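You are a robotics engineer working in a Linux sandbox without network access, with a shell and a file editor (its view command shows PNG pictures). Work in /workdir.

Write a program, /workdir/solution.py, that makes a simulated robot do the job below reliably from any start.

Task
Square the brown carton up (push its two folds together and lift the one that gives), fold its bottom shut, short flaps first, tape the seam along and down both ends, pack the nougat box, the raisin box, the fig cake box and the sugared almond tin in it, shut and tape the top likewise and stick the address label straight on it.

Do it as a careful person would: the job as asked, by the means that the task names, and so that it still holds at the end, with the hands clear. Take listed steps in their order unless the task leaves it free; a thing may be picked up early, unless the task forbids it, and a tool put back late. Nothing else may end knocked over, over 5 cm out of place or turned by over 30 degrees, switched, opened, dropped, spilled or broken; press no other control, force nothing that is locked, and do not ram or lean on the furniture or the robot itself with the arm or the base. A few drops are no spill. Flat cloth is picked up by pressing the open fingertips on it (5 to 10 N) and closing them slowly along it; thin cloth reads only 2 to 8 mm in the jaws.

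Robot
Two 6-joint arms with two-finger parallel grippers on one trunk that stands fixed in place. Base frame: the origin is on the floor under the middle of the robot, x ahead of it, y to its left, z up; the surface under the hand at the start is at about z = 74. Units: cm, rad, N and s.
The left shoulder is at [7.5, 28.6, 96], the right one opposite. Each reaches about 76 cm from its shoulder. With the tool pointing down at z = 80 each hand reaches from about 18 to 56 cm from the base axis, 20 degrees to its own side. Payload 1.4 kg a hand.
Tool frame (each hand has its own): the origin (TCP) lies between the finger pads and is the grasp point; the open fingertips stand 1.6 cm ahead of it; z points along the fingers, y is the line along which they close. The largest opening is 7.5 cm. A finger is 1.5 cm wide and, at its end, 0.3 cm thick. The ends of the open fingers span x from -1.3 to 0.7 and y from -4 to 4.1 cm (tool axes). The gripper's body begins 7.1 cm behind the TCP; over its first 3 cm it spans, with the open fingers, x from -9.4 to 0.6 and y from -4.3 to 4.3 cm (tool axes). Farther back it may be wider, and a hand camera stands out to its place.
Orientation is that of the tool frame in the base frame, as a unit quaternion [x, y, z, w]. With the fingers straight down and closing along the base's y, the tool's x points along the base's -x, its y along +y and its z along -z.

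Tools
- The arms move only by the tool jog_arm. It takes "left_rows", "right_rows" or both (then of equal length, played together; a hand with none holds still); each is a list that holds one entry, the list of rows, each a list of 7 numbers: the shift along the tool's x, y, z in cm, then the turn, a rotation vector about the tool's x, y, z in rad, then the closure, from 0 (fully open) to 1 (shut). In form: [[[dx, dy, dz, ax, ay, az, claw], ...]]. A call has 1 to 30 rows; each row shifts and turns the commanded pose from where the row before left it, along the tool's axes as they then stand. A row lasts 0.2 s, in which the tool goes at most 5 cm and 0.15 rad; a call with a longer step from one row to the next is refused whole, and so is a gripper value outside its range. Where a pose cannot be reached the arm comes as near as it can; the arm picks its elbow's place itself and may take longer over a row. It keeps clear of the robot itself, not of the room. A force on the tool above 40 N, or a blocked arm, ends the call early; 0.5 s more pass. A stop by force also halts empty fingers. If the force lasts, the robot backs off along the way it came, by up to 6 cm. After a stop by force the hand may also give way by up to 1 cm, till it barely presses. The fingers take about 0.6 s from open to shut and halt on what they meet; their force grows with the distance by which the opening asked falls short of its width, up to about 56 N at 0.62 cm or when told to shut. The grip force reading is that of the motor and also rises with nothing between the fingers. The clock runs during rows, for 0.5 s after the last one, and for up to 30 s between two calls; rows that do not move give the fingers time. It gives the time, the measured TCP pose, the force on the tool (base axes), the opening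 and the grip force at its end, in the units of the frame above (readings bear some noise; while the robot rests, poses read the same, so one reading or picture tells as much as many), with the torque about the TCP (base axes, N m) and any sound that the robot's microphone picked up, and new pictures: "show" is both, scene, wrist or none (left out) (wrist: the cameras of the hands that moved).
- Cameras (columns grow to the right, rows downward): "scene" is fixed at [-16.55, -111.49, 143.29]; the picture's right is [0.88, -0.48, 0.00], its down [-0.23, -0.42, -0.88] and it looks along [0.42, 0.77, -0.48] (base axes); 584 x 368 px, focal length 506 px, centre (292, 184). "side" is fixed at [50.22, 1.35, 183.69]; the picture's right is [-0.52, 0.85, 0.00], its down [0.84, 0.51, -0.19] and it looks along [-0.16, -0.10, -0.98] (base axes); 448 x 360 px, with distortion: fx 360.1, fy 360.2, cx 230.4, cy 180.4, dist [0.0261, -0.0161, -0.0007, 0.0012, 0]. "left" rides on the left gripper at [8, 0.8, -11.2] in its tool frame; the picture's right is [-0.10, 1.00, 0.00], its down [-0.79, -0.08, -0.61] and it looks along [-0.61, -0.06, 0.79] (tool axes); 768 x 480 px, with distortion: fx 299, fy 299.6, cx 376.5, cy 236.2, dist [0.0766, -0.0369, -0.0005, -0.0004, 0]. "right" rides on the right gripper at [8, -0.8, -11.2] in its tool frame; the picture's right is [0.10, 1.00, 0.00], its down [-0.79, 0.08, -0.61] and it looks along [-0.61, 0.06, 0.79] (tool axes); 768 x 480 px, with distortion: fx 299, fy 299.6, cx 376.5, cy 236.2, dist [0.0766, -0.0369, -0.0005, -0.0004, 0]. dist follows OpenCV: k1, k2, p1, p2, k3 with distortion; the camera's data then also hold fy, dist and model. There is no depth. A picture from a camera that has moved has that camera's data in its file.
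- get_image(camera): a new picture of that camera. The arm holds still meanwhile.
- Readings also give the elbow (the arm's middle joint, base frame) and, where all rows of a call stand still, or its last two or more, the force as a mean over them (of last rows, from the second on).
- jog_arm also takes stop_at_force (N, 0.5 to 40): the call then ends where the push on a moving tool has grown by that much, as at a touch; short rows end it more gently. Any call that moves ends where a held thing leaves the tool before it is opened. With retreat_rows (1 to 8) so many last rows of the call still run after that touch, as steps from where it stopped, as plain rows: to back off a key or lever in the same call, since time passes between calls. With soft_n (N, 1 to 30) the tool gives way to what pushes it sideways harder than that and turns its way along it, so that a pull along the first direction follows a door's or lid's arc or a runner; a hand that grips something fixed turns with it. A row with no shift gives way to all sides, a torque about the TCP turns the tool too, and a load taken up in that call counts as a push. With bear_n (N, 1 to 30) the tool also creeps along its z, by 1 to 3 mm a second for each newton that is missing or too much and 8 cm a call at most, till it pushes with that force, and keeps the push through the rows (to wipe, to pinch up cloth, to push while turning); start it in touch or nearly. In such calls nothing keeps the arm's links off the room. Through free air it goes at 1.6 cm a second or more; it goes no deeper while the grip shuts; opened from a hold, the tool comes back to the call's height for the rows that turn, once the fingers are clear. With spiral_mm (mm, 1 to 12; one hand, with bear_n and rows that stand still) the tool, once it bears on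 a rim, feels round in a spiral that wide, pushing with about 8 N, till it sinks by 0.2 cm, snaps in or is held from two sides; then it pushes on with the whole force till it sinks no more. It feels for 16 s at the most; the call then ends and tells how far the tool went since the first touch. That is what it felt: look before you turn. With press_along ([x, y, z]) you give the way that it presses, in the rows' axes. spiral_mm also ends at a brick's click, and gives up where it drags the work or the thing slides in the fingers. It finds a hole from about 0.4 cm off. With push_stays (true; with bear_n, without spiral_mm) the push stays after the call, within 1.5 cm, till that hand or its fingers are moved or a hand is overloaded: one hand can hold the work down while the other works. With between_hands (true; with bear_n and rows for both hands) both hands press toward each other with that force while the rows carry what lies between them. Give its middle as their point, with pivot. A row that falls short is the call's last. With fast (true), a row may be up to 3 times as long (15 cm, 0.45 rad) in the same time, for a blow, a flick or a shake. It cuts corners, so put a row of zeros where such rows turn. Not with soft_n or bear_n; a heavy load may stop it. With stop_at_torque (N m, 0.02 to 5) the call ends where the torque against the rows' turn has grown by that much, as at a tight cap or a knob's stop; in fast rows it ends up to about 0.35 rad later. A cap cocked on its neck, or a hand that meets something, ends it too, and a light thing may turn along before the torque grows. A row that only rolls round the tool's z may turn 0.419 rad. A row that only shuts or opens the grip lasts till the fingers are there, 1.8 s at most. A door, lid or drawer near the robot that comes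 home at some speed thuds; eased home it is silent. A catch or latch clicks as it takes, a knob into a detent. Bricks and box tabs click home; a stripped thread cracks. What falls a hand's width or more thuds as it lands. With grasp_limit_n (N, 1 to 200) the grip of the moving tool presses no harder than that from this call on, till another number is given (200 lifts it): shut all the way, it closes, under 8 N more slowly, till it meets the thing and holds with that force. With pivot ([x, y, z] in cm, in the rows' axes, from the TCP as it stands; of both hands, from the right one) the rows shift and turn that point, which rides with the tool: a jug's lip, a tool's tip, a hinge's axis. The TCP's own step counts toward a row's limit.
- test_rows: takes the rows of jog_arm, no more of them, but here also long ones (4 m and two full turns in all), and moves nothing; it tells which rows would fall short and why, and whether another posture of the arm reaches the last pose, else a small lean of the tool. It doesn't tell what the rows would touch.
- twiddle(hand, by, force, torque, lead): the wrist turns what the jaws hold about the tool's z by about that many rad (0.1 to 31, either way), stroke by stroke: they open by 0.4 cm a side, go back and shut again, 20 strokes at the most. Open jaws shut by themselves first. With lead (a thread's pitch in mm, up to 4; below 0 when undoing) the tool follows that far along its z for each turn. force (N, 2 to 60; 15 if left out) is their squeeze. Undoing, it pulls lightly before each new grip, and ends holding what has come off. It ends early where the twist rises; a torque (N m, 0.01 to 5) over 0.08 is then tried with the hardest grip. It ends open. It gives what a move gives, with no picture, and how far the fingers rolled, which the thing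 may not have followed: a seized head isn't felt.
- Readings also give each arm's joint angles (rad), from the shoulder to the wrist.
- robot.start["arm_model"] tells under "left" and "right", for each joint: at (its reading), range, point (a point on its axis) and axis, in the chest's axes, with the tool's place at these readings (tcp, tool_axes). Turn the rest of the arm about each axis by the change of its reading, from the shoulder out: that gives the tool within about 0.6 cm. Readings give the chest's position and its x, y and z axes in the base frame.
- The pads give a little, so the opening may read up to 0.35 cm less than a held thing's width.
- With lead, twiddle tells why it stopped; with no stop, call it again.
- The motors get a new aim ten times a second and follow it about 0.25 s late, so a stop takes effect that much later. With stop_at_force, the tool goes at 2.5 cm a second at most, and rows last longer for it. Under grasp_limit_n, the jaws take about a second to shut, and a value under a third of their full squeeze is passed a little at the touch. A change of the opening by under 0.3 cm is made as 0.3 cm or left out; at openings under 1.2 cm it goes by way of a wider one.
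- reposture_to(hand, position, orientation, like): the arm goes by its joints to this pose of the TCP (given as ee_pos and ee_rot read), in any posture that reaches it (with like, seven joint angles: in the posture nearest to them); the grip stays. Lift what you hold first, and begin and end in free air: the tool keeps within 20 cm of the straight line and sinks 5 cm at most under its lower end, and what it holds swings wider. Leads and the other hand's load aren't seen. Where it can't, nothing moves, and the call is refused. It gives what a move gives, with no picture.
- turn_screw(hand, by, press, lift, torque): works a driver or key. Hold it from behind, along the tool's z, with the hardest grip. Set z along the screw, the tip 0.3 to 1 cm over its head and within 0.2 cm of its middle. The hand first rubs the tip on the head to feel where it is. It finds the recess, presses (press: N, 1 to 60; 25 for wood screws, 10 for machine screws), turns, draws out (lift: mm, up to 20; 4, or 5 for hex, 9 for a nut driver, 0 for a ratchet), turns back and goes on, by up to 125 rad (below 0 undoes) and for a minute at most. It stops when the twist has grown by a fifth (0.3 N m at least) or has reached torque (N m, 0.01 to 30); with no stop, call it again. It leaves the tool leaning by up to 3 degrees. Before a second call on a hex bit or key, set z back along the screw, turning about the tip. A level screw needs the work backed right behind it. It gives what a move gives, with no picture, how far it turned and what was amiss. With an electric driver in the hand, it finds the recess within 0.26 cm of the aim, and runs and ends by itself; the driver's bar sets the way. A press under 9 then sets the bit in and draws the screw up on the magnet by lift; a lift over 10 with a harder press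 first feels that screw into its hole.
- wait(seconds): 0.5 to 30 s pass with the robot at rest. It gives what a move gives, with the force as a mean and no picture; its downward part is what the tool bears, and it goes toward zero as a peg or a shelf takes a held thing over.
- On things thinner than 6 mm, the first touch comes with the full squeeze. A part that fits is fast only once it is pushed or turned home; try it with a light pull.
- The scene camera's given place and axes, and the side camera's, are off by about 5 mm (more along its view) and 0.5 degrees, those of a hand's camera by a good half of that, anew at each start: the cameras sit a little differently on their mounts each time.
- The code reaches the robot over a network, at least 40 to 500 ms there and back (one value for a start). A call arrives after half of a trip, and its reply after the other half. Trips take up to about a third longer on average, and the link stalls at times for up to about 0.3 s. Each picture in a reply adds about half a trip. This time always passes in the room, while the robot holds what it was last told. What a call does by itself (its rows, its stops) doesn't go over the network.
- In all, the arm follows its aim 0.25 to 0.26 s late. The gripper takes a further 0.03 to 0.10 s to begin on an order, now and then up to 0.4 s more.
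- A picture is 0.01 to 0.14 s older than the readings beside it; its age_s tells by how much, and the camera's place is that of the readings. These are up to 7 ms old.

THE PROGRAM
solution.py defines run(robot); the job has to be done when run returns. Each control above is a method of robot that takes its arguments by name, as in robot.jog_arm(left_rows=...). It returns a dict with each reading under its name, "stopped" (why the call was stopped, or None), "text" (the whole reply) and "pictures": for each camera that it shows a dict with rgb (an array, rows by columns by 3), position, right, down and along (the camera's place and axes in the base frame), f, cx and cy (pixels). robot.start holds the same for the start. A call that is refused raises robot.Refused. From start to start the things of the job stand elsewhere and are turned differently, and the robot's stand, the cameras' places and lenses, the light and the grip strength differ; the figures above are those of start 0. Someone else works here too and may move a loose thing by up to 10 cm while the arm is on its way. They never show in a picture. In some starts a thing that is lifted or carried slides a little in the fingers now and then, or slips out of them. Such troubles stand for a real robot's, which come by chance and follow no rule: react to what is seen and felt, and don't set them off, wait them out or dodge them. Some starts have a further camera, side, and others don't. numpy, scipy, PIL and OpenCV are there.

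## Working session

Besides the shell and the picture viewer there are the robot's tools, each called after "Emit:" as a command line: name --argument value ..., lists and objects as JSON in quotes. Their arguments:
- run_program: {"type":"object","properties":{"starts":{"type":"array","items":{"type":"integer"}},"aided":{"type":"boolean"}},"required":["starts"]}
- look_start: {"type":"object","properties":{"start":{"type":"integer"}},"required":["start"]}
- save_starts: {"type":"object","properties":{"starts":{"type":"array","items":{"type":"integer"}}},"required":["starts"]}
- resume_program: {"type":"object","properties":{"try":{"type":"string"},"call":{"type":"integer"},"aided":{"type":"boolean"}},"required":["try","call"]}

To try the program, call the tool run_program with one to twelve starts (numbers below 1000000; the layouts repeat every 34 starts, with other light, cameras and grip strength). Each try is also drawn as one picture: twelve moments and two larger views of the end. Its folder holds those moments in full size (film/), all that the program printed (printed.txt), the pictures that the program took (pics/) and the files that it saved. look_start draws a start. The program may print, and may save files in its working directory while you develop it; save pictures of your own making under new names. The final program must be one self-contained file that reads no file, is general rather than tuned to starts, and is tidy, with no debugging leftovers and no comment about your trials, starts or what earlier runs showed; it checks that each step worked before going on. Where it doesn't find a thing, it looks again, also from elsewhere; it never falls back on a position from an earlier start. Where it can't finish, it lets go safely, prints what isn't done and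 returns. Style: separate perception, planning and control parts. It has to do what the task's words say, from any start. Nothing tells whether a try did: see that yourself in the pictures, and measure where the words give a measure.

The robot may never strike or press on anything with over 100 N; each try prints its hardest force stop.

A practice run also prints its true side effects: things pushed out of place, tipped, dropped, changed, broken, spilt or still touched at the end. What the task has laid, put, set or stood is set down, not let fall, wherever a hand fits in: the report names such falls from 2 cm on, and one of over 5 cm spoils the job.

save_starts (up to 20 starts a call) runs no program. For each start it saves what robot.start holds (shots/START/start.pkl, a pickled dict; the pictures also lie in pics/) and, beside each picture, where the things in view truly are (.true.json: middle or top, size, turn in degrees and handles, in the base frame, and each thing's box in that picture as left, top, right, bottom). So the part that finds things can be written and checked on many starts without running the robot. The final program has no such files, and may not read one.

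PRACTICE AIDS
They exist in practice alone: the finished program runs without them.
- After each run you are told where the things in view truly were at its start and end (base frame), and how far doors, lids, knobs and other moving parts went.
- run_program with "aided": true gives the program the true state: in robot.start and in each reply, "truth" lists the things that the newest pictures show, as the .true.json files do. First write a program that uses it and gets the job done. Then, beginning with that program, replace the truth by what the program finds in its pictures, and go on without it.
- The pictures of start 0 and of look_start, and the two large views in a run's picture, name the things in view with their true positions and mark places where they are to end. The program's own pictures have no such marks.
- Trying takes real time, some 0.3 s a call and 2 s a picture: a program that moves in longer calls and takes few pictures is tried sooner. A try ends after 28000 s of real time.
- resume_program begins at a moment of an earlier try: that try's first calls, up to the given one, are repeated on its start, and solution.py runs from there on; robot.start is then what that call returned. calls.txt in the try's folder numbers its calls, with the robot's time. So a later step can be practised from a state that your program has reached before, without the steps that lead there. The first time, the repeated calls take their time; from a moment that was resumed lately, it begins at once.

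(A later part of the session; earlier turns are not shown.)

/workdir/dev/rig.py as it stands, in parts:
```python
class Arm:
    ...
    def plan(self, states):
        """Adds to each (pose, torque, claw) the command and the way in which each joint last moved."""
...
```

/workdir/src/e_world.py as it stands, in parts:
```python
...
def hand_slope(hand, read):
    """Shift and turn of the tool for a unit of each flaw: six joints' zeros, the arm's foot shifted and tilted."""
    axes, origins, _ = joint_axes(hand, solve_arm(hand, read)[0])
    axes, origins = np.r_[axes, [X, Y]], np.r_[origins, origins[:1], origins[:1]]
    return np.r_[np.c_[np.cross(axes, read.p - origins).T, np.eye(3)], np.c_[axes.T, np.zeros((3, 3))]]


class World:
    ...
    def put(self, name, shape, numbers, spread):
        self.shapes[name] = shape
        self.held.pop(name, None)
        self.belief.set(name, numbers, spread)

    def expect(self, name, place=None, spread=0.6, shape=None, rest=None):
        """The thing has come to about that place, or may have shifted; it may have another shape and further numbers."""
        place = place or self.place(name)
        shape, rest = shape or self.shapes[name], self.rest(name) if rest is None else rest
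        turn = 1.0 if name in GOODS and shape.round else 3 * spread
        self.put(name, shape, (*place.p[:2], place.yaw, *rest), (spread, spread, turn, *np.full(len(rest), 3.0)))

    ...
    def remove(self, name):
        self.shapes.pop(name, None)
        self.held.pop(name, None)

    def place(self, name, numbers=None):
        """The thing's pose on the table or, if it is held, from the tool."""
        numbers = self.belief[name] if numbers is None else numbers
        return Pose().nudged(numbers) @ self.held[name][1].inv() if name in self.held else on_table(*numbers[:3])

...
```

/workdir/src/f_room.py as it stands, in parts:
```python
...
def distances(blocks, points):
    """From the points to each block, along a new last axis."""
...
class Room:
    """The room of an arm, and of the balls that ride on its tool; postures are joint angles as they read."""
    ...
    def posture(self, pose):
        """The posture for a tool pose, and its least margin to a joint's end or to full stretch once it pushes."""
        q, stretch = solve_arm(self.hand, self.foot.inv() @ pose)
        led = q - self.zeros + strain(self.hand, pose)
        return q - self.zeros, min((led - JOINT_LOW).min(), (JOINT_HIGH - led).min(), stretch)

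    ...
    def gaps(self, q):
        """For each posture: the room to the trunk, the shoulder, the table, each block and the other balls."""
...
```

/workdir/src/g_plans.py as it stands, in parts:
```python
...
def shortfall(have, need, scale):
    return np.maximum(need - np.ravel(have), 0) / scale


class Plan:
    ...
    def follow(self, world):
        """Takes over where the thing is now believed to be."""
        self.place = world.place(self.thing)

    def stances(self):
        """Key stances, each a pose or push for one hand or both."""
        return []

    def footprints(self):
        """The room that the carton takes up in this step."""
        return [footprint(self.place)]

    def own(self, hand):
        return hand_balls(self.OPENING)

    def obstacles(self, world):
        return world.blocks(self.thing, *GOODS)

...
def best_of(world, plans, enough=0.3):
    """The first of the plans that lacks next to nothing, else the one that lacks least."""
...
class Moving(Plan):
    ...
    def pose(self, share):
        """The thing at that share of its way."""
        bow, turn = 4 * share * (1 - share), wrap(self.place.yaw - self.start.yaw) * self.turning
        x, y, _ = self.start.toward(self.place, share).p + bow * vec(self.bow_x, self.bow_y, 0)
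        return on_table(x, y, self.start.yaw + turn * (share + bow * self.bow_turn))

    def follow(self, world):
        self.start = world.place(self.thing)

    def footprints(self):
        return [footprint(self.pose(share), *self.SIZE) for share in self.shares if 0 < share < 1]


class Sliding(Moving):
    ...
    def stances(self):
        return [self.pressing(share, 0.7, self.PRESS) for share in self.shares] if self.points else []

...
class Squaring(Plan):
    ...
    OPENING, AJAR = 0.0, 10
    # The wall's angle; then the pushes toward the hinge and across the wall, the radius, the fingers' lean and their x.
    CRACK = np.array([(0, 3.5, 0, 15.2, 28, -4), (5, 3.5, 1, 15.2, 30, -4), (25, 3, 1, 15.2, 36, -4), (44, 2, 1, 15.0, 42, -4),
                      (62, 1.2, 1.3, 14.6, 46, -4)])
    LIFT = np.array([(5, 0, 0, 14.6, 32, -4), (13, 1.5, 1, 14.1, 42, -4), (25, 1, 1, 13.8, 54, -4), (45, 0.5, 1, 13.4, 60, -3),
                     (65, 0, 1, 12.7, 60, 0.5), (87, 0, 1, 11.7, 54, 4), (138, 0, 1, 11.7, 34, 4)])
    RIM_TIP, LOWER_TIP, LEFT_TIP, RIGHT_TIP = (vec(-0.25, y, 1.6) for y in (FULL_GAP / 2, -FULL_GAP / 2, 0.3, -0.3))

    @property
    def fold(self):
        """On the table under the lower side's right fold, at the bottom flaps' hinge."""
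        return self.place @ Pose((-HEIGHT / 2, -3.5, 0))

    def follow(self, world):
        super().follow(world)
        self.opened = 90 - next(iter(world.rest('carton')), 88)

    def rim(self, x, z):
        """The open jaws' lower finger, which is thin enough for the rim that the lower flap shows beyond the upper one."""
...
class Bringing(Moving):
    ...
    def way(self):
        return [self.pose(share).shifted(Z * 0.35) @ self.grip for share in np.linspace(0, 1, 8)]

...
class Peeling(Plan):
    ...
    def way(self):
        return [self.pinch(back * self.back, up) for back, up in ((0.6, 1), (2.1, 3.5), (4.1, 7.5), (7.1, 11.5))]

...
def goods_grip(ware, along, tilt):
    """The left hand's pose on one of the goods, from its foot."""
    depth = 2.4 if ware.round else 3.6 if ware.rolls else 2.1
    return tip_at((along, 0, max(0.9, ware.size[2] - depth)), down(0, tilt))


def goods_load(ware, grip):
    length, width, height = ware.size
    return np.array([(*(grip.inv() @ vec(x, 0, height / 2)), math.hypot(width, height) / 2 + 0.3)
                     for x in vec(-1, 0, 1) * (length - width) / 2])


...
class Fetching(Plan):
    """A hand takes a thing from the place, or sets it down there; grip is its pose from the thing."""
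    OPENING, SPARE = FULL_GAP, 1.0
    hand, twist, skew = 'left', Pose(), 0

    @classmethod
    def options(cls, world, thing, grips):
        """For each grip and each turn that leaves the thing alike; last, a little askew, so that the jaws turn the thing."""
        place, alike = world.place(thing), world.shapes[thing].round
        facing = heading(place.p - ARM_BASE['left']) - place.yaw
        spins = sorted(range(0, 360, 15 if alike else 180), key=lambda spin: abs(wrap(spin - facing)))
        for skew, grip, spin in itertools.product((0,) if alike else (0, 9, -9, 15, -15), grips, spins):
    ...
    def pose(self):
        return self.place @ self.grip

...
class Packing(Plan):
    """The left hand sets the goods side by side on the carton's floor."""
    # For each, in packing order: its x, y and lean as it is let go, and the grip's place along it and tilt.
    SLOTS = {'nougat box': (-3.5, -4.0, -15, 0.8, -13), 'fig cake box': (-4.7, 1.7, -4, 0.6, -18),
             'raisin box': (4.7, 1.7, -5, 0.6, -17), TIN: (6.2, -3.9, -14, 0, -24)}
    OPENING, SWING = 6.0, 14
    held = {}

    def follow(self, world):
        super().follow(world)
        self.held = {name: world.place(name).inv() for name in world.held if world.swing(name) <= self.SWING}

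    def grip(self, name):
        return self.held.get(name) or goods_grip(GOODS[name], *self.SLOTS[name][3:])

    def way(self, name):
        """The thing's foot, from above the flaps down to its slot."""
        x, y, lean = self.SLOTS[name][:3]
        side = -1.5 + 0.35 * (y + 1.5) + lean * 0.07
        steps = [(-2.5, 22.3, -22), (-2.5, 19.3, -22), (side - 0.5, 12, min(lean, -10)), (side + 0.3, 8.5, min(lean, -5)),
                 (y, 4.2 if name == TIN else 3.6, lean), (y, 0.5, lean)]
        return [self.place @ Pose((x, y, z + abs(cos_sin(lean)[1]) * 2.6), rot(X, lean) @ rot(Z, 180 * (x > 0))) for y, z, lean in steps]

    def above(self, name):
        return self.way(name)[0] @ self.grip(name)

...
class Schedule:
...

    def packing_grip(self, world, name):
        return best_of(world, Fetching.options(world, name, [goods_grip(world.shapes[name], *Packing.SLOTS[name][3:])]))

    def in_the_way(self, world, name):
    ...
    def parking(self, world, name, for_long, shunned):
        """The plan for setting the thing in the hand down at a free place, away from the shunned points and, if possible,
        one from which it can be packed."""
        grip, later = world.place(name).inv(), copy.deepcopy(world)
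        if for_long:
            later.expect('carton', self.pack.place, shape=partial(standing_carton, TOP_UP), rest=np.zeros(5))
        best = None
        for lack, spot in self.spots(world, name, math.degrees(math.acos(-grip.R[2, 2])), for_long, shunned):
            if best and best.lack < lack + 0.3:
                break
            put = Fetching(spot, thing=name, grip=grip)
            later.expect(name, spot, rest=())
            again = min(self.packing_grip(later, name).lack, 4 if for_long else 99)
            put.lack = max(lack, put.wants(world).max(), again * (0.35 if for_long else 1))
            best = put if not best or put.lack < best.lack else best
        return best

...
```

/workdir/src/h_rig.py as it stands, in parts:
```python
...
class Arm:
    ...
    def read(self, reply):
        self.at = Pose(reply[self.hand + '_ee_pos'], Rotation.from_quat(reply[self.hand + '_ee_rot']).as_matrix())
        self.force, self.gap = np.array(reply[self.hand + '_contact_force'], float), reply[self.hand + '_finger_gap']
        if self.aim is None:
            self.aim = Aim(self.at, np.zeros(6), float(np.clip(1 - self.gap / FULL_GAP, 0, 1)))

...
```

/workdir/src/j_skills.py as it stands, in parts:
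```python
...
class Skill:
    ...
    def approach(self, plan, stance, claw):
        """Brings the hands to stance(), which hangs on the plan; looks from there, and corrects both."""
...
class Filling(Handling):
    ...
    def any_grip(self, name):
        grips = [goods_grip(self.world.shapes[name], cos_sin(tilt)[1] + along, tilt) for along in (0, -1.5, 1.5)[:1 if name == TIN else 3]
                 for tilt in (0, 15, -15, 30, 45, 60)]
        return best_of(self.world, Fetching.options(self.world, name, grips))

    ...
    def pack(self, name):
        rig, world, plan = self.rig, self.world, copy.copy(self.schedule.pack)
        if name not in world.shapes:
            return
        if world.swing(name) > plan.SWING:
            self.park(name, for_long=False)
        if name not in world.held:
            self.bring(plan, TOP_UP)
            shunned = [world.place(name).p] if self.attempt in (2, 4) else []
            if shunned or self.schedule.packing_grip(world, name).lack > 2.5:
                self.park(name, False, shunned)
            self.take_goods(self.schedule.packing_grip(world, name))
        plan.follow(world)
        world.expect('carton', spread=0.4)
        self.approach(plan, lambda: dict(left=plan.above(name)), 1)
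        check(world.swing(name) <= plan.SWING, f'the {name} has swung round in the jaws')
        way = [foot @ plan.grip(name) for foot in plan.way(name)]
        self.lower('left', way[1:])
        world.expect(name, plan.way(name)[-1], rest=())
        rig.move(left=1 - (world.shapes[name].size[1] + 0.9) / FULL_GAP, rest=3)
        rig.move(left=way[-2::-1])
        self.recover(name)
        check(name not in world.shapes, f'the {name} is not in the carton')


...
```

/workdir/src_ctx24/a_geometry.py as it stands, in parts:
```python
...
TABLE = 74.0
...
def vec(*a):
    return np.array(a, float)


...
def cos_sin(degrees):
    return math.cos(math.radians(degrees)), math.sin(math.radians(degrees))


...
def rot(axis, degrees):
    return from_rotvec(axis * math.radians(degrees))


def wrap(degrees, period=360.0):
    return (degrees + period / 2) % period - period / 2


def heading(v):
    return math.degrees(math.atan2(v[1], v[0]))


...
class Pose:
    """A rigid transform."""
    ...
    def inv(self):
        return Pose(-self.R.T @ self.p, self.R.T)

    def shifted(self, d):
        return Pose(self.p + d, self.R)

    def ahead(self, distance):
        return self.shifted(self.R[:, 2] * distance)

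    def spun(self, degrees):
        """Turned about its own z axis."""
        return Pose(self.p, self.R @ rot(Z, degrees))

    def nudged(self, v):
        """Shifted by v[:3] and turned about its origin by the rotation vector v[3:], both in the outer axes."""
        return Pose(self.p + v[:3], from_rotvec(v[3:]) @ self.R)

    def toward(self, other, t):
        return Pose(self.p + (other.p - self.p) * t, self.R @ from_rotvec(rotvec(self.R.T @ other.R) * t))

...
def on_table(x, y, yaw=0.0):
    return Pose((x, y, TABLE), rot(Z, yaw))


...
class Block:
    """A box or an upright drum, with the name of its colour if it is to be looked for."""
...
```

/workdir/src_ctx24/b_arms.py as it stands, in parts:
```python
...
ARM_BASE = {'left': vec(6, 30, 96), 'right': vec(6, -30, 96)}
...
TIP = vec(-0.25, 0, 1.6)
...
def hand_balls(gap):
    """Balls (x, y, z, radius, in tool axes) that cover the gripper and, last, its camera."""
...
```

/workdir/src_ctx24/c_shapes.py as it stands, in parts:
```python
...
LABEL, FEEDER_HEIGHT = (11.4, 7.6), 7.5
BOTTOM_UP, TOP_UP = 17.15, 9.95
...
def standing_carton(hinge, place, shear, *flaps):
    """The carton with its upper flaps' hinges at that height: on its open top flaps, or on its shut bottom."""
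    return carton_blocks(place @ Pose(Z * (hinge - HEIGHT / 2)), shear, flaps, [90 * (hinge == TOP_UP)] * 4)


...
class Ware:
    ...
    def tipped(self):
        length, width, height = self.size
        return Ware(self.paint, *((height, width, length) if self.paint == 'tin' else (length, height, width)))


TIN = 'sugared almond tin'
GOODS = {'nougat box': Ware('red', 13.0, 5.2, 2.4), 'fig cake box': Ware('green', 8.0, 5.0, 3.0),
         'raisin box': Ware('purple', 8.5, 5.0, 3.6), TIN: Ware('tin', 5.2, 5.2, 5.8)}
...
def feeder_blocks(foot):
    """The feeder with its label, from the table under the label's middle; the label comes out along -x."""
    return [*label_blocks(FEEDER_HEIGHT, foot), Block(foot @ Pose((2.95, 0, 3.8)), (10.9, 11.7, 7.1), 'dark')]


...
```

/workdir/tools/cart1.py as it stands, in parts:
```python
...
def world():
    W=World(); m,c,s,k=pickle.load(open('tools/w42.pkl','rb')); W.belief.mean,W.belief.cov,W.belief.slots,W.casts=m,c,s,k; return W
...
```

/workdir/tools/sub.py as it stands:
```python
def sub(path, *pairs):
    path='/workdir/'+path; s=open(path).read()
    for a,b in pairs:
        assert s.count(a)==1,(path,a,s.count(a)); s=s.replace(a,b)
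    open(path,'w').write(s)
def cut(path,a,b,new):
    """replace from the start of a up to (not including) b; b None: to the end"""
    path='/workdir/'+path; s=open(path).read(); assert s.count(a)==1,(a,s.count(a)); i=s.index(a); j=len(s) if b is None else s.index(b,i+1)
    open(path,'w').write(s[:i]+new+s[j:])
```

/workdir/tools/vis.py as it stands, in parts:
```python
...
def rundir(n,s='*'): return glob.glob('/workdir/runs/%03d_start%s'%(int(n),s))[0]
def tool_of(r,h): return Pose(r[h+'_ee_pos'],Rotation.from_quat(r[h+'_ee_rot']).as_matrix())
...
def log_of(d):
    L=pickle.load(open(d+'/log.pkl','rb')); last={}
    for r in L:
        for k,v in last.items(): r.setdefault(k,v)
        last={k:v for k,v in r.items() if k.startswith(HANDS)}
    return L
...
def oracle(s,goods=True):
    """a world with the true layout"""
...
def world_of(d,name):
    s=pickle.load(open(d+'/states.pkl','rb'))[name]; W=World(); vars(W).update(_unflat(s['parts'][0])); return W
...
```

View /workdir/runs/124_start201/film.png

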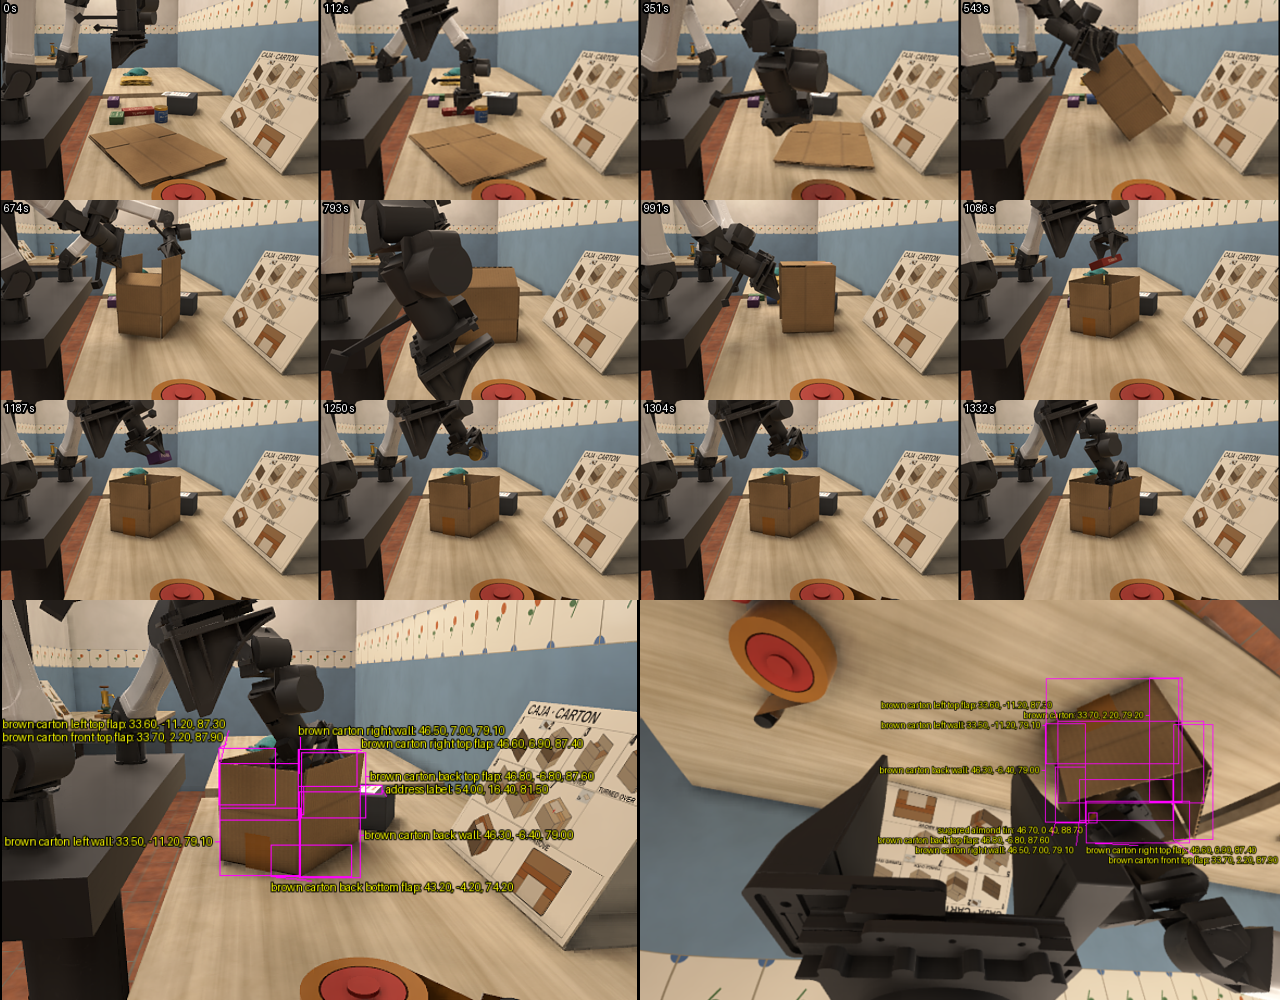

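```bash
cd /workdir && sed -n 50,105p src/b_arms.py; cat > /tmp/t201.py <<'EOF'
exec(open('/workdir/tools/vis.py').read())
d=rundir(124,201); L=log_of(d)
C=on_table(39.9,-2.7,54.6)
for r in L:
    if r['call'] in (735,736,737,738,820):
        t=tool_of(r,'left'); t=t.nudged(hand_slope('left',t)@r['flaws']['left']); rel=C.inv()@t
        print(r['call'],'tip',rel@TIP,'z',rel.R[:,2],'x',rel.R[:,0],'y',rel.R[:,1],'F',np.array(r['left_contact_force'])@C.R,'T',np.array(r['left_torque'])@C.R, r['left_joint angles'])
P=Packing(on_table(0,0,0))
for ware in (GOODS[TIN],GOODS[TIN].tipped()):
    g=goods_grip(ware,0,-24); print(ware.size)
    blocks=standing_carton(TOP_UP,on_table(0,0,0),0,0,0,0,0)
    for foot in P.way(TIN):
        t=foot@g; b=hand_balls(5.0); D=distances(blocks,t@b[:,:3])-b[:,3:]; i,j=np.unravel_index(D.argmin(),D.shape)
        print('  tip',t@TIP-(0,0,74),'z',t.R[:,2],'min %.1f ball'%D.min(),b[i],'block',j)
EOF
python3 /tmp/t201.py; python3 - <<'EOF'
import cv2,numpy as np
d='/workdir/runs/124_start201/'
a=cv2.imread(d+'c731_left.png'); b=cv2.imread(d+'film/11_1332s.png'); b=cv2.resize(b[:300,150:550],(640,480),interpolation=cv2.INTER_CUBIC)
cv2.imwrite('/workdir/view/a.png',np.hstack([a,b]))
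EOF
```

```text
def tool_pose(hand, q):
    return joint_axes(hand, q)[2]


def within_reach(hand, pose):
    """The pose itself, or one near it that the joints can take."""
    q, stretch = solve_arm(hand, pose)
    kept = np.clip(q, JOINT_LOW + 0.005, JOINT_HIGH - 0.005)
    return pose if stretch > 0.004 and (kept == q).all() else tool_pose(hand, kept)


def turns(axis, angles):
    """Rotation matrices about a base axis (0, 1 or 2) for many angles."""
    i, j = (axis + 1) % 3, (axis + 2) % 3
    R = np.zeros((len(angles), 3, 3))
    R[:, axis, axis], R[:, i, i], R[:, j, j] = 1, np.cos(angles), np.cos(angles)
    R[:, j, i], R[:, i, j] = np.sin(angles), -np.sin(angles)
    return R


def hand_balls(gap):
    """Balls (x, y, z, radius, in tool axes) that cover the gripper and, last, its camera."""
    finger = [(-0.25, 0.15, 1.1, 0.6), (-0.4, 0.3, -0.3, 0.9), (-2, 0.3, -0.6, 0.7), (-0.6, 0.6, -2.6, 1.1),
              (-3.6, 0.6, -2.6, 1.0), (-0.7, 1.0, -5.2, 1.3), (-3.5, 1.0, -5.2, 1.3), (-6, 0.9, -4.7, 1.2), (-8.4, 1.0, -6, 1.2)]
    body = [(x, y, -8.3, 1.7) for x in (-0.9, -4.4, -7.9) for y in (-2.9, 0, 2.9)]
    rest = [(-4.4, 0, -12, 3.1), (0.5, 0, -12.3, 1.2), (4.2, 0, -12.3, 1.2), (8.4, 0, -12, 2.1)]
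    fingers = [(x, side * (y + gap / 2), z, r) for x, y, z, r in finger for side in (1, -1)]
    return np.array([(-4.4, 0, -10, 3.0)] + fingers + body + rest, float)


def arm_balls(hand, q, own):
    """Centres (n, m, 3) and radii (m) of balls that cover what rides on the tool and the arm, for n postures."""
    q = np.atleast_2d(q)
    R = turns(2, q[:, 0])
    out = R[:, :, 0]
    way = lambda a: out * np.sin(a)[:, None] + Z * np.cos(a)[:, None]
    elbow = ARM_BASE[hand] + 2 * out + UPPER_ARM * way(q[:, 1])
    joint4 = elbow + FOREARM * way(q[:, 1] + q[:, 2] - FOREARM_BEND)
    R = R @ turns(1, q[:, 1:4].sum(1) - math.pi)
    wrist = joint4 - 7.4 * R[:, :, 2]
    links = [wrist, wrist + 5.6 * R[:, :, 0], joint4, 0.7 * joint4 + 0.3 * elbow, 0.4 * joint4 + 0.6 * elbow, elbow]
    R = R @ turns(0, q[:, 4]) @ turns(2, q[:, 5]) * (-1, 1, -1)
    tool = wrist[:, None] + (own[:, :3] - WRIST) @ R.transpose(0, 2, 1)
    return np.concatenate([tool, np.stack(links, 1)], 1), np.r_[own[:, 3], 4.2, 4.2, 5.2, 3.6, 3.8, 5.0]


def arm_blocks(hand, tool, gap):
    """Blocks that cover an arm, for what it hides in a picture."""
    _, shoulder, elbow, joint4, wrist, _ = joint_axes(hand, solve_arm(hand, tool)[0])[1]
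    links = [(ARM_BASE[hand] - 10 * Z, shoulder, 9), (shoulder, elbow, 9), (elbow, joint4, 9), (joint4, wrist, 9),
             (wrist, tool @ vec(-4.4, 0, -11), 7)]
    blocks = [Block(Pose((a + b) / 2, aim(b - a, X + 0.1 * Y)), (d, d, norm(b - a) + 6), form=DRUM) for a, b, d in links]
    parts = [((-4.4, 0, -8.2), (10.4, 10.4, 3.2))]
    for x, z, wide, thick, long in ((-0.6, 0.4, 2.4, 0.9, 2.6), (-1.6, -2, 4.4, 1.7, 2.4), (-3.8, -5, 9, 2.7, 3.8)):
        parts += [((x, side * (gap + thick - 0.1) / 2, z), (wide, thick, long)) for side in (1, -1)]
    return blocks + [Block(tool @ Pose(at), size) for at, size in parts]
735 tip [ 6.38 -1.67 25.11] z [ 0.46 -0.33 -0.83] x [0.89 0.17 0.42] y [ 0.   -0.93  0.37] F [ 1.34  2.43 -1.9 ] T [-0.01  0.05 -0.03] [0.925, 0.635, 0.0, 1.051, 1.203, 2.18, -1.237]
736 tip [ 6.34 -1.67 22.25] z [ 0.46 -0.33 -0.82] x [0.89 0.18 0.43] y [ 0.   -0.93  0.37] F [-1.2  -1.59 -1.1 ] T [ 0.01 -0.    0.  ] [0.927, 0.632, 0.0, 1.173, 1.089, 2.187, -1.23]
737 tip [ 6.44 -3.28 14.53] z [ 0.46 -0.21 -0.86] x [0.89 0.12 0.44] y [ 0.01 -0.97  0.24] F [ 0.51  1.35 -0.7 ] T [-0.02 -0.04  0.  ] [0.906, 0.857, 0.0, 1.061, 1.098, 2.142, -1.25]
738 tip [ 5.95 -4.32 13.38] z [ 0.44 -0.3  -0.85] x [0.9  0.17 0.4 ] y [ 0.03 -0.94  0.34] F [-1.76 -1.5   6.3 ] T [-0.33  0.76 -0.17] [0.911, 0.822, 0.0, 1.18, 0.916, 2.149, -1.223]
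820 tip [ 5.92 -3.99 14.03] z [ 0.5  -0.28 -0.82] x [0.86 0.21 0.46] y [ 0.04 -0.94  0.34] F [-0.65 -1.32  6.5 ] T [-0.31  0.73 -0.17] [0.932, 0.864, 0.0, 1.105, 1.002, 2.217, -1.168]
(5.2, 5.2, 5.8)
  tip [ 6.2  -1.23 26.43] z [ 0.41 -0.34 -0.85] min 9.5 ball [-0.25 -2.65  1.1   0.6 ] block 1
  tip [ 6.2  -1.23 23.43] z [ 0.41 -0.34 -0.85] min 7.1 ball [-0.25 -2.65  1.1   0.6 ] block 1
  tip [ 6.2  -3.   15.93] z [ 0.41 -0.22 -0.89] min 1.4 ball [-0.4  2.8 -0.3  0.9] block 10
  tip [ 6.2  -2.2  12.43] z [ 0.41 -0.22 -0.89] min 1.6 ball [-8.4  3.5 -6.   1.2] block 10
  tip [ 6.2  -3.08  8.13] z [ 0.41 -0.22 -0.89] min 0.7 ball [-8.4  3.5 -6.   1.2] block 10
  tip [ 6.2  -3.08  4.43] z [ 0.41 -0.22 -0.89] min 0.7 ball [-8.4  3.5 -6.   1.2] block 9
(5.8, 5.2, 5.2)
  tip [ 6.2  -1.9  24.76] z [ 0.41 -0.34 -0.85] min 8.1 ball [-0.25 -2.65  1.1   0.6 ] block 1
  tip [ 6.2  -1.9  21.76] z [ 0.41 -0.34 -0.85] min 5.9 ball [-0.25 -2.65  1.1   0.6 ] block 1
  tip [ 6.2  -3.43 14.18] z [ 0.41 -0.22 -0.89] min 0.6 ball [-6.   3.4 -4.7  1.2] block 10
  tip [ 6.2  -2.63 10.68] z [ 0.41 -0.22 -0.89] min 1.1 ball [-8.4  3.5 -6.   1.2] block 10
  tip [ 6.2  -3.51  6.38] z [ 0.41 -0.22 -0.89] min 0.3 ball [-8.4  3.5 -6.   1.2] block 10
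  tip [ 6.2  -3.51  2.68] z [ 0.41 -0.22 -0.89] min 0.3 ball [-8.4  3.5 -6.   1.2] block 9
```

```bash
cd /workdir && cat > /tmp/t201.py <<'EOF'
exec(open('/workdir/tools/vis.py').read())
blocks=standing_carton(TOP_UP,on_table(0,0,0),0,0,0,0,0)
up=[blocks[i] for i in (1,4,7,10)]
def way(name,a,b):
    x, y, lean = Packing.SLOTS[name][:3]
    side = -1.5 + 0.35 * (y + 1.5) + lean * 0.07
    steps = [(-2.5, 22.3, -22), (-2.5, 19.3, -22), (side +a, 12, min(lean, -10)), (side + b, 8.5, min(lean, -5)),
                 (y, 4.2 if name == TIN else 3.6, lean), (y, 0.5, lean)]
    return [on_table(0,0,0) @ Pose((x, y, z + abs(cos_sin(lean)[1]) * 2.6), rot(X, lean) @ rot(Z, 180 * (x > 0))) for y, z, lean in steps]
for name in Packing.SLOTS:
  for ware in (GOODS[name],GOODS[name].tipped()):
    g=goods_grip(ware,*Packing.SLOTS[name][3:]); out=[]
    for a,b in ((-0.5,0.3),(0.5,0.8),(1.2,1.3)):
        W=way(name,a,b); rims=[]
        own=np.r_[hand_balls(ware.size[1]),goods_load(ware,g)]
        best=np.full(4,9.)
        for p,q in zip(W[1:],W[2:]):
            for t in np.linspace(0,1,12):
                c=(p.toward(q,t)@g)@own[:,:3]; D=distances(up,c)-own[:,3:]
                m=(c[:,2]-74>17.45-0.3)&(c[:,2]-74<17.45+own[:,3])
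                if m.any(): best=np.minimum(best,D[m].min(0))
        out.append(np.round(best,1))
    print(name[:4],ware.size,*out)
EOF
python3 /tmp/t201.py
```

```text
noug (13.0, 5.2, 2.4) [2.3 3.5 0.4 0.6] [2.3 3.  0.4 1.6] [2.3 2.6 0.4 2.2]
noug (13.0, 2.4, 5.2) [ 2.3  3.3 -1.   1.6] [ 2.3  3.  -1.   2.3] [ 2.3  2.6 -1.   2.3]
fig  (8.0, 5.0, 3.0) [3.1 1.9 0.8 2.7] [3.1 1.5 0.8 3.2] [3.1 1.1 0.8 3.4]
fig  (8.0, 3.0, 5.0) [3.1 1.  0.6 3.3] [3.1 0.9 0.6 3.8] [3.1 0.7 0.6 4. ]
rais (8.5, 5.0, 3.6) [0.6 1.6 3.2 2.8] [0.6 1.3 3.2 3.2] [0.6 1.  3.2 3.4]
rais (8.5, 3.6, 5.0) [0.5 0.9 3.2 3.1] [0.5 0.7 3.2 3.6] [0.5 0.6 3.2 3.9]
suga (5.2, 5.2, 5.8) [0.6 3.4 4.5 0.7] [0.6 2.9 4.5 1.4] [0.6 2.4 4.5 1.9]
suga (5.8, 5.2, 5.2) [0.5 3.6 4.5 0.5] [0.5 3.1 4.5 1.3] [0.5 2.6 4.5 2. ]
```

```bash
cd /workdir && cat > /tmp/t202.py <<'EOF'
exec(open('/workdir/tools/vis.py').read())
import itertools
for run,st,F in ((124,202,on_table(64,25.8,-9)),(123,32,on_table(64,25.8,-9)),(123,25,None)):
    d=rundir(run,st); L=log_of(d)
    if F is None: w=world_of(d,'15'); F=w.place('feeder')
    n=0
    for i,r in enumerate(L):
        if r['name']=='jog_arm' and r['where'].startswith('take:') and r['err']['left'][2]<-1 and n<2:
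            n+=1
            t=tool_of(r,'left'); t=t.nudged(hand_slope('left',t)@r['flaws']['left']); rel=F.inv()@t
            b=hand_balls(7.5); c=t@b[:,:3]; D=distances(feeder_blocks(F),c)-b[:,3:]
            o=np.argsort(D.min(1))[:3]
            print(run,st,r['call'],'tip',rel@TIP,'err',r['err']['left']@F.R,'F',np.array(r['left_contact_force'])@F.R,'T',np.array(r['left_torque'])@F.R,'x',rel.R[:,0],'z',rel.R[:,2])
            for k in o: print('    ball',b[k],'at',F.inv()@c[k],'d',D[k])
EOF
python3 /tmp/t202.py; python3 - <<'EOF'
import cv2,numpy as np,glob
d='/workdir/runs/124_start202/'
a=cv2.imread(d+'c062_left.png'); b=cv2.imread(sorted(glob.glob('/workdir/runs/124_start208/c*_left.png'))[-4])
print(sorted(glob.glob('/workdir/runs/124_start208/c*_left.png'))[-5:])
cv2.imwrite('/workdir/view/a.png',np.hstack([a,b]))
EOF
```

```text
124 202 68 tip [-9.68 -3.03  6.46] err [ 1.18 -1.88 -3.13] F [-10.67   8.54  16.2 ] T [ 0.02 -0.75  0.36] x [-0.32  0.65 -0.69] z [ 0.19 -0.67 -0.72]
    ball [-0.4   4.05 -0.3   0.9 ] at [-6.24 -0.4   7.59] d [-0.36  2.84]
    ball [-0.25  3.9   1.1   0.6 ] at [-6.15 -1.29  6.49] d [0.5  3.05]
    ball [-2.    4.05 -0.6   0.7 ] at [-5.79 -1.24  8.91] d [0.7  2.94]
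124 202 69 tip [-9.72 -3.29  6.02] err [ 1.38 -2.08 -5.18] F [-15.8   10.25  21.6 ] T [ 0.04 -1.18  0.52] x [-0.32  0.64 -0.7 ] z [ 0.2  -0.68 -0.71]
    ball [-0.4   4.05 -0.3   0.9 ] at [-6.3  -0.61  7.11] d [-0.18  2.9 ]
    ball [-2.    4.05 -0.6   0.7 ] at [-5.85 -1.43  8.44] d [0.24 2.82]
    ball [-0.6   4.35 -2.6   1.1 ] at [-6.42  0.93  8.85] d [0.42 3.1 ]
123 32 71 tip [-9.5  -3.25  7.23] err [ 0.18  0.47 -3.66] F [-4.04 -5.2  13.6 ] T [-0.04 -0.42 -0.17] x [-0.03  0.96  0.29] z [ 0.    0.29 -0.96]
    ball [-0.25  3.9   1.1   0.6 ] at [-5.6  -3.28  7.76] d [-0.35  2.53]
    ball [-0.4   4.05 -0.3   0.9 ] at [-5.45 -3.82  9.06] d [0.65 2.51]
    ball [-2.    4.05 -0.6   0.7 ] at [-5.4  -5.44  8.89] d [1.44 2.59]
123 32 72 tip [-9.51 -3.26  7.07] err [ 0.18  0.63 -6.18] F [-6.63 -6.72 19.7 ] T [-0.06 -0.59 -0.26] x [-0.03  0.95  0.31] z [ 0.01  0.31 -0.95]
    ball [-0.25  3.9   1.1   0.6 ] at [-5.62 -3.32  7.61] d [-0.5   2.53]
    ball [-0.4   4.05 -0.3   0.9 ] at [-5.47 -3.9   8.9 ] d [0.49 2.45]
    ball [-2.    4.05 -0.6   0.7 ] at [-5.43 -5.51  8.69] d [1.38 2.52]
123 25 658 tip [-17.96   6.46   2.79] err [ 0.01  0.09 -1.91] F [-2.51  3.2  11.3 ] T [-0.41 -1.49  0.37] x [-0.91 -0.25  0.32] z [-0.31 -0.09 -0.95]
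    ball [-8.4  -4.75 -6.    1.2 ] at [-6.92  4.6   7.41] d [0.26 3.22]
    ball [-7.9 -2.9 -8.3  1.7] at [-7.16  6.46  9.74] d [2.07 3.57]
    ball [-6.   -4.65 -4.7   1.2 ] at [-9.54  3.98  6.95] d [2.68 5.84]
123 25 677 tip [-17.97   6.49   2.92] err [ 0.02  0.01 -2.05] F [-2.8   2.69  9.  ] T [-0.3  -1.18  0.2 ] x [-0.91 -0.24  0.33] z [-0.32 -0.09 -0.94]
    ball [-8.4  -4.75 -6.    1.2 ] at [-6.9   4.54  7.44] d [0.21 3.2 ]
    ball [-7.9 -2.9 -8.3  1.7] at [-7.1   6.41  9.77] d [2.03 3.53]
    ball [-6.   -4.65 -4.7   1.2 ] at [-9.52  3.94  7.  ] d [2.66 5.82]
['/workdir/runs/124_start208/c877_left.png', '/workdir/runs/124_start208/c890_left.png', '/workdir/runs/124_start208/c904_left.png', '/workdir/runs/124_start208/c909_left.png', '/workdir/runs/124_start208/c925_left.png']
```

```bash
cd /workdir && cat > /tmp/e9.py <<'EOF'
exec(open('/workdir/tools/sub.py').read())
cut('src/g_plans.py', """    def stances(self):
        return [{self.hand: pose} for pose in (self.pose, self.hover, self.pose.shifted(Z * 7))]""", "    def footprints(self):", '''    def stances(self):
        return [{self.hand: pose} for pose in (self.pose, self.hover, self.pose.shifted(Z * 2).ahead(-0.7), self.pose.shifted(Z * 7))]

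    def wants(self, world):
        """Reach comes first; the label that sticks out of the feeder is given a wide berth."""
        room = Room(world, self.hand, self.own(self.hand), self.obstacles(world)[-1:])
        q, margins = map(np.array, zip(*(room.posture(stance[self.hand]) for stance in self.stances())))
        return np.r_[super().wants(world), shortfall(margins, 0.06, 0.004), shortfall(room.gaps(q)[:, -1], 1.6, 0.4), (self.skew / 9) ** 2]

    def obstacles(self, world):
        return world.blocks(self.thing) + [Block(world.place('feeder'), (*LABEL, 2 * FEEDER_HEIGHT))]

''')
sub('src/g_plans.py',
("""        side = -1.5 + 0.35 * (y + 1.5) + lean * 0.07
        steps = [(-2.5, 22.3, -22), (-2.5, 19.3, -22), (side - 0.5, 12, min(lean, -10)), (side + 0.3, 8.5, min(lean, -5)),
                 (y, 4.2 if name == TIN else 3.6, lean), (y, 0.5, lean)]
        return [self.place @ Pose((x, y, z + abs(cos_sin(lean)[1]) * 2.6), rot(X, lean) @ rot(Z, 180 * (x > 0))) for y, z, lean in steps]
""","""        steps = [(-2.5, 22.3, -22, 0), (-2.5, 19.3, -22, 0), (0.26 * y - 1.6, 12, min(lean, -10), 1), (0.37 * y - 1, 8.5, min(lean, -5), 1),
                 (y, 4.2 if name == TIN else 3.6, lean, 0.4), (y, 0.5, lean, 0.2)]
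        inward = -self.shy * np.sign((x, y, 0))
        return [self.place @ Pose(vec(x, y, z + abs(cos_sin(lean)[1]) * 2.6) + share * inward, rot(X, lean) @ rot(Z, 180 * (x > 0)))
                for y, z, lean, share in steps]
"""),
('''        """The thing's foot, from above the flaps down to its slot."""''','''        """The thing's foot, from above the flaps down to its slot; shy is how much farther it keeps from the walls."""'''),
("""    OPENING, SWING = 6.0, 14
    held = {}
""","""    OPENING, SWING = 6.0, 14
    held, shy = {}, 0.0
"""))
sub('src/j_skills.py',
("""        plan.follow(world)
        world.expect('carton', spread=0.4)
        self.approach(plan, lambda: dict(left=plan.above(name)), 1)
""","""        plan.follow(world)
        plan.shy = 0.5 * min(self.attempt, 3)
        world.expect('carton', spread=0.4)
        self.approach(plan, lambda: dict(left=plan.above(name)), 1)
"""))
EOF
python3 /tmp/e9.py; cat > /tmp/tg.py <<'EOF'
exec(open('/workdir/tools/vis.py').read())
def opts(o,name,alongs,tilts,skews,leans,asides):
    ware=o.shapes[name]; place=o.place(name)
    for skew,lean,aside,along,tilt in itertools.product(skews,leans,asides,alongs,tilts):
        grip=goods_grip(ware,cos_sin(tilt)[1]+along,tilt)
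        for spin in (range(0,360,30) if ware.round else (0,180)):
            twist = Pose().spun(spin) @ Pose(X * grip.p[0]).spun(skew) @ Pose(X * -grip.p[0])@Pose((0,aside,1.2),rot(X,lean))@Pose(Z*-1.2)
            f=Fetching(place@twist,thing=name,grip=grip,twist=twist,skew=skew); f.tag=(skew,lean,aside,along,tilt,spin); yield f
T=(0,15,-15,30,45,60)
for S in eval(sys.argv[1]):
    for name in GOODS:
        o=oracle(S); o.floor=TABLE
        for n in GOODS:
            if n!=name: o.remove(n)
        o.remove('carton')
        A=(0,) if name==TIN else (0,-1.5,1.5)
        b=best_of(o,opts(o,name,A,T,(0,),(0,),(0,)),1.5)
        if b.lack>1.5 or b.tag[4]>40:
            s='%d %s base %.1f %s'%(S,name[:3],b.lack,b.tag)
            for t,args in (('skew',(A,T,(9,-9,15,-15),(0,),(0,))),('lean',(A,T,(0,),(8,-8),(0,))),('aside',(A,T,(0,),(0,),(.6,-.6))),('al3',((3,-3),T,(0,),(0,),(0,))),('al4.5',((4.5,-4.5),T,(0,),(0,),(0,)))):
                if name==TIN and t in('skew','al3','al4.5') or name[0]!='n' and t=='al4.5': continue
                b=best_of(o,opts(o,name,*args),0.5); s+=' | %s %.1f %s'%(t,b.lack,b.tag)
            print(s.replace(', ',','),flush=True)
EOF
(python3 /tmp/tg.py "range(0,17)" > /tmp/g1.txt 2>&1 &); python3 /tmp/tg.py "range(17,34)"; sleep 3; cat /tmp/g1.txt
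```

```text
17 nou base 42.0 (0,0,0,-1.5,-15,180) | skew 2.8 (15,0,0,0,30,0) | lean 0.0 (0,8,0,0,15,0) | aside 27.3 (0,0,0.6,-1.5,-15,180) | al3 39.8 (0,0,0,-3,-15,180) | al4.5 37.7 (0,0,0,4.5,45,0)
18 sug base 1.2 (0,0,0,0,45,60) | lean 0.8 (0,8,0,0,45,30) | aside 1.4 (0,0,-0.6,0,45,60)
21 sug base 0.0 (0,0,0,0,45,300) | lean 0.0 (0,8,0,0,45,270) | aside 0.0 (0,0,0.6,0,45,300)
27 sug base 2.0 (0,0,0,0,60,270) | lean 1.7 (0,8,0,0,45,210) | aside 2.0 (0,0,-0.6,0,60,270)
32 nou base 4.8 (0,0,0,1.5,0,0) | skew 2.8 (-15,0,0,1.5,-15,0) | lean 2.5 (0,8,0,1.5,-15,0) | aside 3.1 (0,0,-0.6,1.5,0,0) | al3 4.7 (0,0,0,3,0,0) | al4.5 4.9 (0,0,0,4.5,15,0)
33 nou base 4.7 (0,0,0,1.5,30,0) | skew 3.4 (-15,0,0,1.5,30,0) | lean 1.3 (0,-8,0,1.5,30,0) | aside 2.4 (0,0,0.6,1.5,30,0) | al3 2.9 (0,0,0,3,30,0) | al4.5 1.2 (0,0,0,4.5,30,0)
3 nou base 4.8 (0,0,0,1.5,-15,180) | skew 2.8 (15,0,0,1.5,-15,180) | lean 3.3 (0,8,0,-1.5,30,0) | aside 3.2 (0,0,0.6,1.5,-15,180) | al3 2.1 (0,0,0,3,-15,180) | al4.5 0.0 (0,0,0,4.5,0,180)
7 sug base 106.0 (0,0,0,0,60,0) | lean 92.2 (0,-8,0,0,60,0) | aside 102.3 (0,0,0.6,0,60,0)
11 fig base 1.3 (0,0,0,0,45,0) | skew 1.0 (9,0,0,0,45,0) | lean 0.0 (0,8,0,0,45,0) | aside 0.0 (0,0,-0.6,0,45,0) | al3 0.3 (0,0,0,-3,30,0)
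11 sug base 2.0 (0,0,0,0,60,270) | lean 2.0 (0,8,0,0,60,300) | aside 2.0 (0,0,-0.6,0,60,270)
12 rai base 2.9 (0,0,0,-1.5,-15,0) | skew 2.0 (9,0,0,-1.5,-15,0) | lean 0.0 (0,8,0,0,0,180) | aside 2.4 (0,0,0.6,1.5,0,0) | al3 2.6 (0,0,0,-3,-15,0)
12 sug base 0.0 (0,0,0,0,45,210) | lean 0.0 (0,8,0,0,45,210) | aside 0.0 (0,0,0.6,0,45,210)
13 nou base 1.7 (0,0,0,1.5,-15,0) | skew 1.0 (-9,0,0,1.5,-15,0) | lean 1.2 (0,8,0,1.5,-15,0) | aside 0.5 (0,0,-0.6,1.5,-15,0) | al3 0.3 (0,0,0,3,0,0) | al4.5 0.0 (0,0,0,4.5,0,0)
14 sug base 0.0 (0,0,0,0,45,120) | lean 0.0 (0,8,0,0,45,90) | aside 0.0 (0,0,0.6,0,45,120)
16 sug base 2.0 (0,0,0,0,60,120) | lean 2.0 (0,-8,0,0,60,120) | aside 2.0 (0,0,0.6,0,60,120)
```

```bash
cd /workdir && cat > /tmp/e10.py <<'EOF'
exec(open('/workdir/tools/sub.py').read())
cut('src/g_plans.py', "    hand, twist, skew = 'left', Pose(), 0", "    @property\n    def pose(self):\n        return self.place @ self.grip", '''    # Ways for the jaws to stand off true, so that they right the thing as they shut: what it costs, skew, lean and shift.
    SLANTS = ((0, 0, 0, 0), (1.0, 0, 8, 0), (1.4, 9, 0, 0), (1.8, 0, 8, -0.5), (2.2, 9, 8, 0), (2.2, 9, -8, 0), (2.9, 15, 0, 0))
    hand, twist, cost = 'left', Pose(), 0.0

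    @classmethod
    def best(cls, world, thing, grips, dearest):
        """The best of the grips, over the turns that leave the thing alike and the slants that cost no more than that."""
        place, alike, found = world.place(thing), world.shapes[thing].round, []
        facing = heading(place.p - ARM_BASE['left']) - place.yaw
        spins = sorted(range(0, 360, 15 if alike else 180), key=lambda spin: abs(wrap(spin - facing)))

        def options(cost, skew, lean, shift):
            for grip, spin, side in itertools.product(grips, spins, (1, -1) if cost else (1,)):
                tips = Pose(grip @ TIP)
                twist = Pose().spun(spin) @ tips @ Pose(Y * side * shift, rot(Z, side * skew) @ rot(X, side * lean)) @ tips.inv()
                yield cls(place @ twist, thing=thing, grip=grip, twist=twist, cost=cost)

        for slant in cls.SLANTS[:1 if alike else None]:
            if slant[0] <= dearest and all(plan.lack > slant[0] + 0.3 for plan in found):
                found.append(best_of(world, options(*slant), slant[0] + 0.3))
        return min(found, key=lambda plan: plan.lack)

''')
sub('src/g_plans.py',
 ("(self.skew / 9) ** 2]", "self.cost]"),
 ("""    def packing_grip(self, world, name):
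        return best_of(world, Fetching.options(world, name, [goods_grip(world.shapes[name], *Packing.SLOTS[name][3:])]))
""","""    def packing_grip(self, world, name, dearest=1.5):
        return Fetching.best(world, name, [goods_grip(world.shapes[name], *Packing.SLOTS[name][3:])], dearest)
"""),
 ("again = min(self.packing_grip(later, name).lack,", "again = min(self.packing_grip(later, name, 0).lack,"),
 ("put.lack = max(lack, put.wants(world).max(), again * (0.35 if for_long else 1))", "put.lack = max(lack, put.wants(world).max(), again * (0.35 if for_long else 1))"),
)
sub('src/j_skills.py', ("return best_of(self.world, Fetching.options(self.world, name, grips))", "return Fetching.best(self.world, name, grips, 3)"))
EOF
python3 /tmp/e10.py; grep -n "Fetching.options" src/*.py tools/*.py; (nohup python3 tools/dry.py "[32,14,33,3,25]" > /tmp/d1.txt 2>&1 &) ; (nohup python3 tools/dry.py "[18,17,12,13,22]" > /tmp/d2.txt 2>&1 &); cat tools/tape.py | head -20; python3 tools/calls.py 124_210 876 897 r | cut -c1-200
```

```text
# tape.py run a b: roller against the true carton
exec(open('/workdir/tools/vis.py').read())
d=rundir(*sys.argv[1].split('_')); L=log_of(d); S=pickle.load(open(d+'/states.pkl','rb')); np.set_printoptions(precision=1)
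F=sorted(glob.glob(d+'/fit*.pkl')); Ws=[(int(f[-7:-4]),_unflat(pickle.load(open(f,'rb')))[0]) for f in F]; Ws=[(c,w) for c,w in Ws if 'gun' in w.held]
for r in L:
    if int(sys.argv[2])<=r['call']<=int(sys.argv[3]) and r['name']!='get_image' and Ws:
        W=min(Ws,key=lambda cw:abs(cw[0]-r['call']))[1]
        T=truth_of(r); st=true_state(T); tl=lambda h:(lambda t:t.nudged(hand_slope(h,t)@r['flaws'][h]))(tool_of(r,h))
        G=tl('right')@W.place('gun')@GUN_ROLLER; o='%d %s'%(r['call'],[w for w in r['where'].split() if not w.startswith('roll')][0].split(':')[0][-9:])
        if st:
            M=st[0]; up=M.R[2,2]>0; K=Pose(M.p,M.R if up else M.R@rot(X,180)); K=K if K.R[0,0]>0 else K.spun(180)
            o+=' c%s y%.0f tip%.1f roller%s'%(M.p[:2],K.yaw,math.degrees(math.asin(K.R[2,0])),K.inv()@G.p-Z*5.0)+' fl%s'%(st[2] if up else st[3])[1::2].round()
        else: o+=' abs%s'%G.p
        if 'red tape gun' in T: o+=' gun%s'%(T['red tape gun']['centre']-G@vec(-13.6,4.8,0))
        print((o+' s%.0f F%s l%.1f %s'%(math.degrees(math.asin(G.R[0,0])),np.round(r['right_contact_force']).astype(int),(tl('left')@EDGE)[2]-74,r.get('heard') or '')).replace('[ ','[').replace('  ',' ').replace('. ',' '))
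876 roll:2691 lay_far_leg:2753 r tip[55.6 -16.5 27.5] e[0.8 -0.2 0.2] F[-3 1 -4] g2.2 
877 roll:2692 lay_far_leg:2753 r tip[58.6 -16.8 23.8] e[0.7 -0.2 0.1] F[-2 0 -4] g2.2 
878 roll:2692 lay_leg:2741 r tip[60.2 -16.9 22.4] e[0.8 -0.2 0.7] F[-2 1 -4] g2.2 
879 roll:2692 lay_leg:2741 r tip[60.3 -17  22.9] e[0.5 -0.1 0.2] F[2 0 -4] g2.2 
880 roll:2692 lay_leg:2741 r tip[60.3 -17  22.9] e[0.5 -0.1 0.2] F[1 1 -5] g2.2 
881 roll:2692 roll_on_wall:2698 r tip[59.9 -16.8 23.5] e[-0 -0.2 -0.4] F[2 0 -4] g2.2 rip
882 roll:2692 roll_on_wall:2698 r tip[59.9 -16.9 23.5] e[-0 -0.2 -0.4] F[4 -1 -4] g2.2 
883 roll:2692 roll_on_wall:2698 r tip[59.6 -17  23.9] e[-0.1 -0.1 0.9] F[1 1 -5] g2.2 
884 roll:2692 roll_on_wall:2698 r tip[57.4 -16.9 26 ] e[0.2 -0  0 ] F[6 0 -4] g2.2 
885 roll:2692 lay_far_leg:2755 r tip[55.4 -16.8 27.2] e[-0.7 0.3 -0.2] F[2 -1 -4] g2.2 
886 roll:2692 lay_far_leg:2755 r tip[54.8 -16.7 27 ] e[-0.1 0.1 -0.1] F[2 -1 -4] g2.2 
891 roll:2691 lay_far_leg:2757 r tip[53.2 -16.4 27.3] e[-0.1 0.1 0.1] F[2 -2 -5] g2.2 
892 roll:2692 lay_far_leg:2757 r tip[50 -16  28.5] e[0.4 -0.5 -0.6] F[2 0 -2] g2.2 
893 roll:2692 lay_far_leg:2757 r tip[49.8 -16.1 28.5] e[0.7 -0.6 -0.6] F[-1 0 -4] g2.2 
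894 roll:2692 lay_seam:2761 r tip[51 -16.4 28 ] e[-0.1 -0.4 -0.3] F[-2 1 3] g2.2 snap, rip
895 roll:2692 lay_seam:2761 r tip[50.4 -16.7 28.4] e[-0.8 0 -0.2] F[-1 2 4] g2.2 rip
896 roll:2692 lay_seam:2761 r tip[47.8 -16.4 28.8] e[-0 -0.2 -0.3] F[2 -1 4] g2.2 rip
897 back_off:2240 insist:2219 r tip[47.7 -16.4 28.8] e[0.3 0.6 -0.3] F[2 0 4] g2.2 
```

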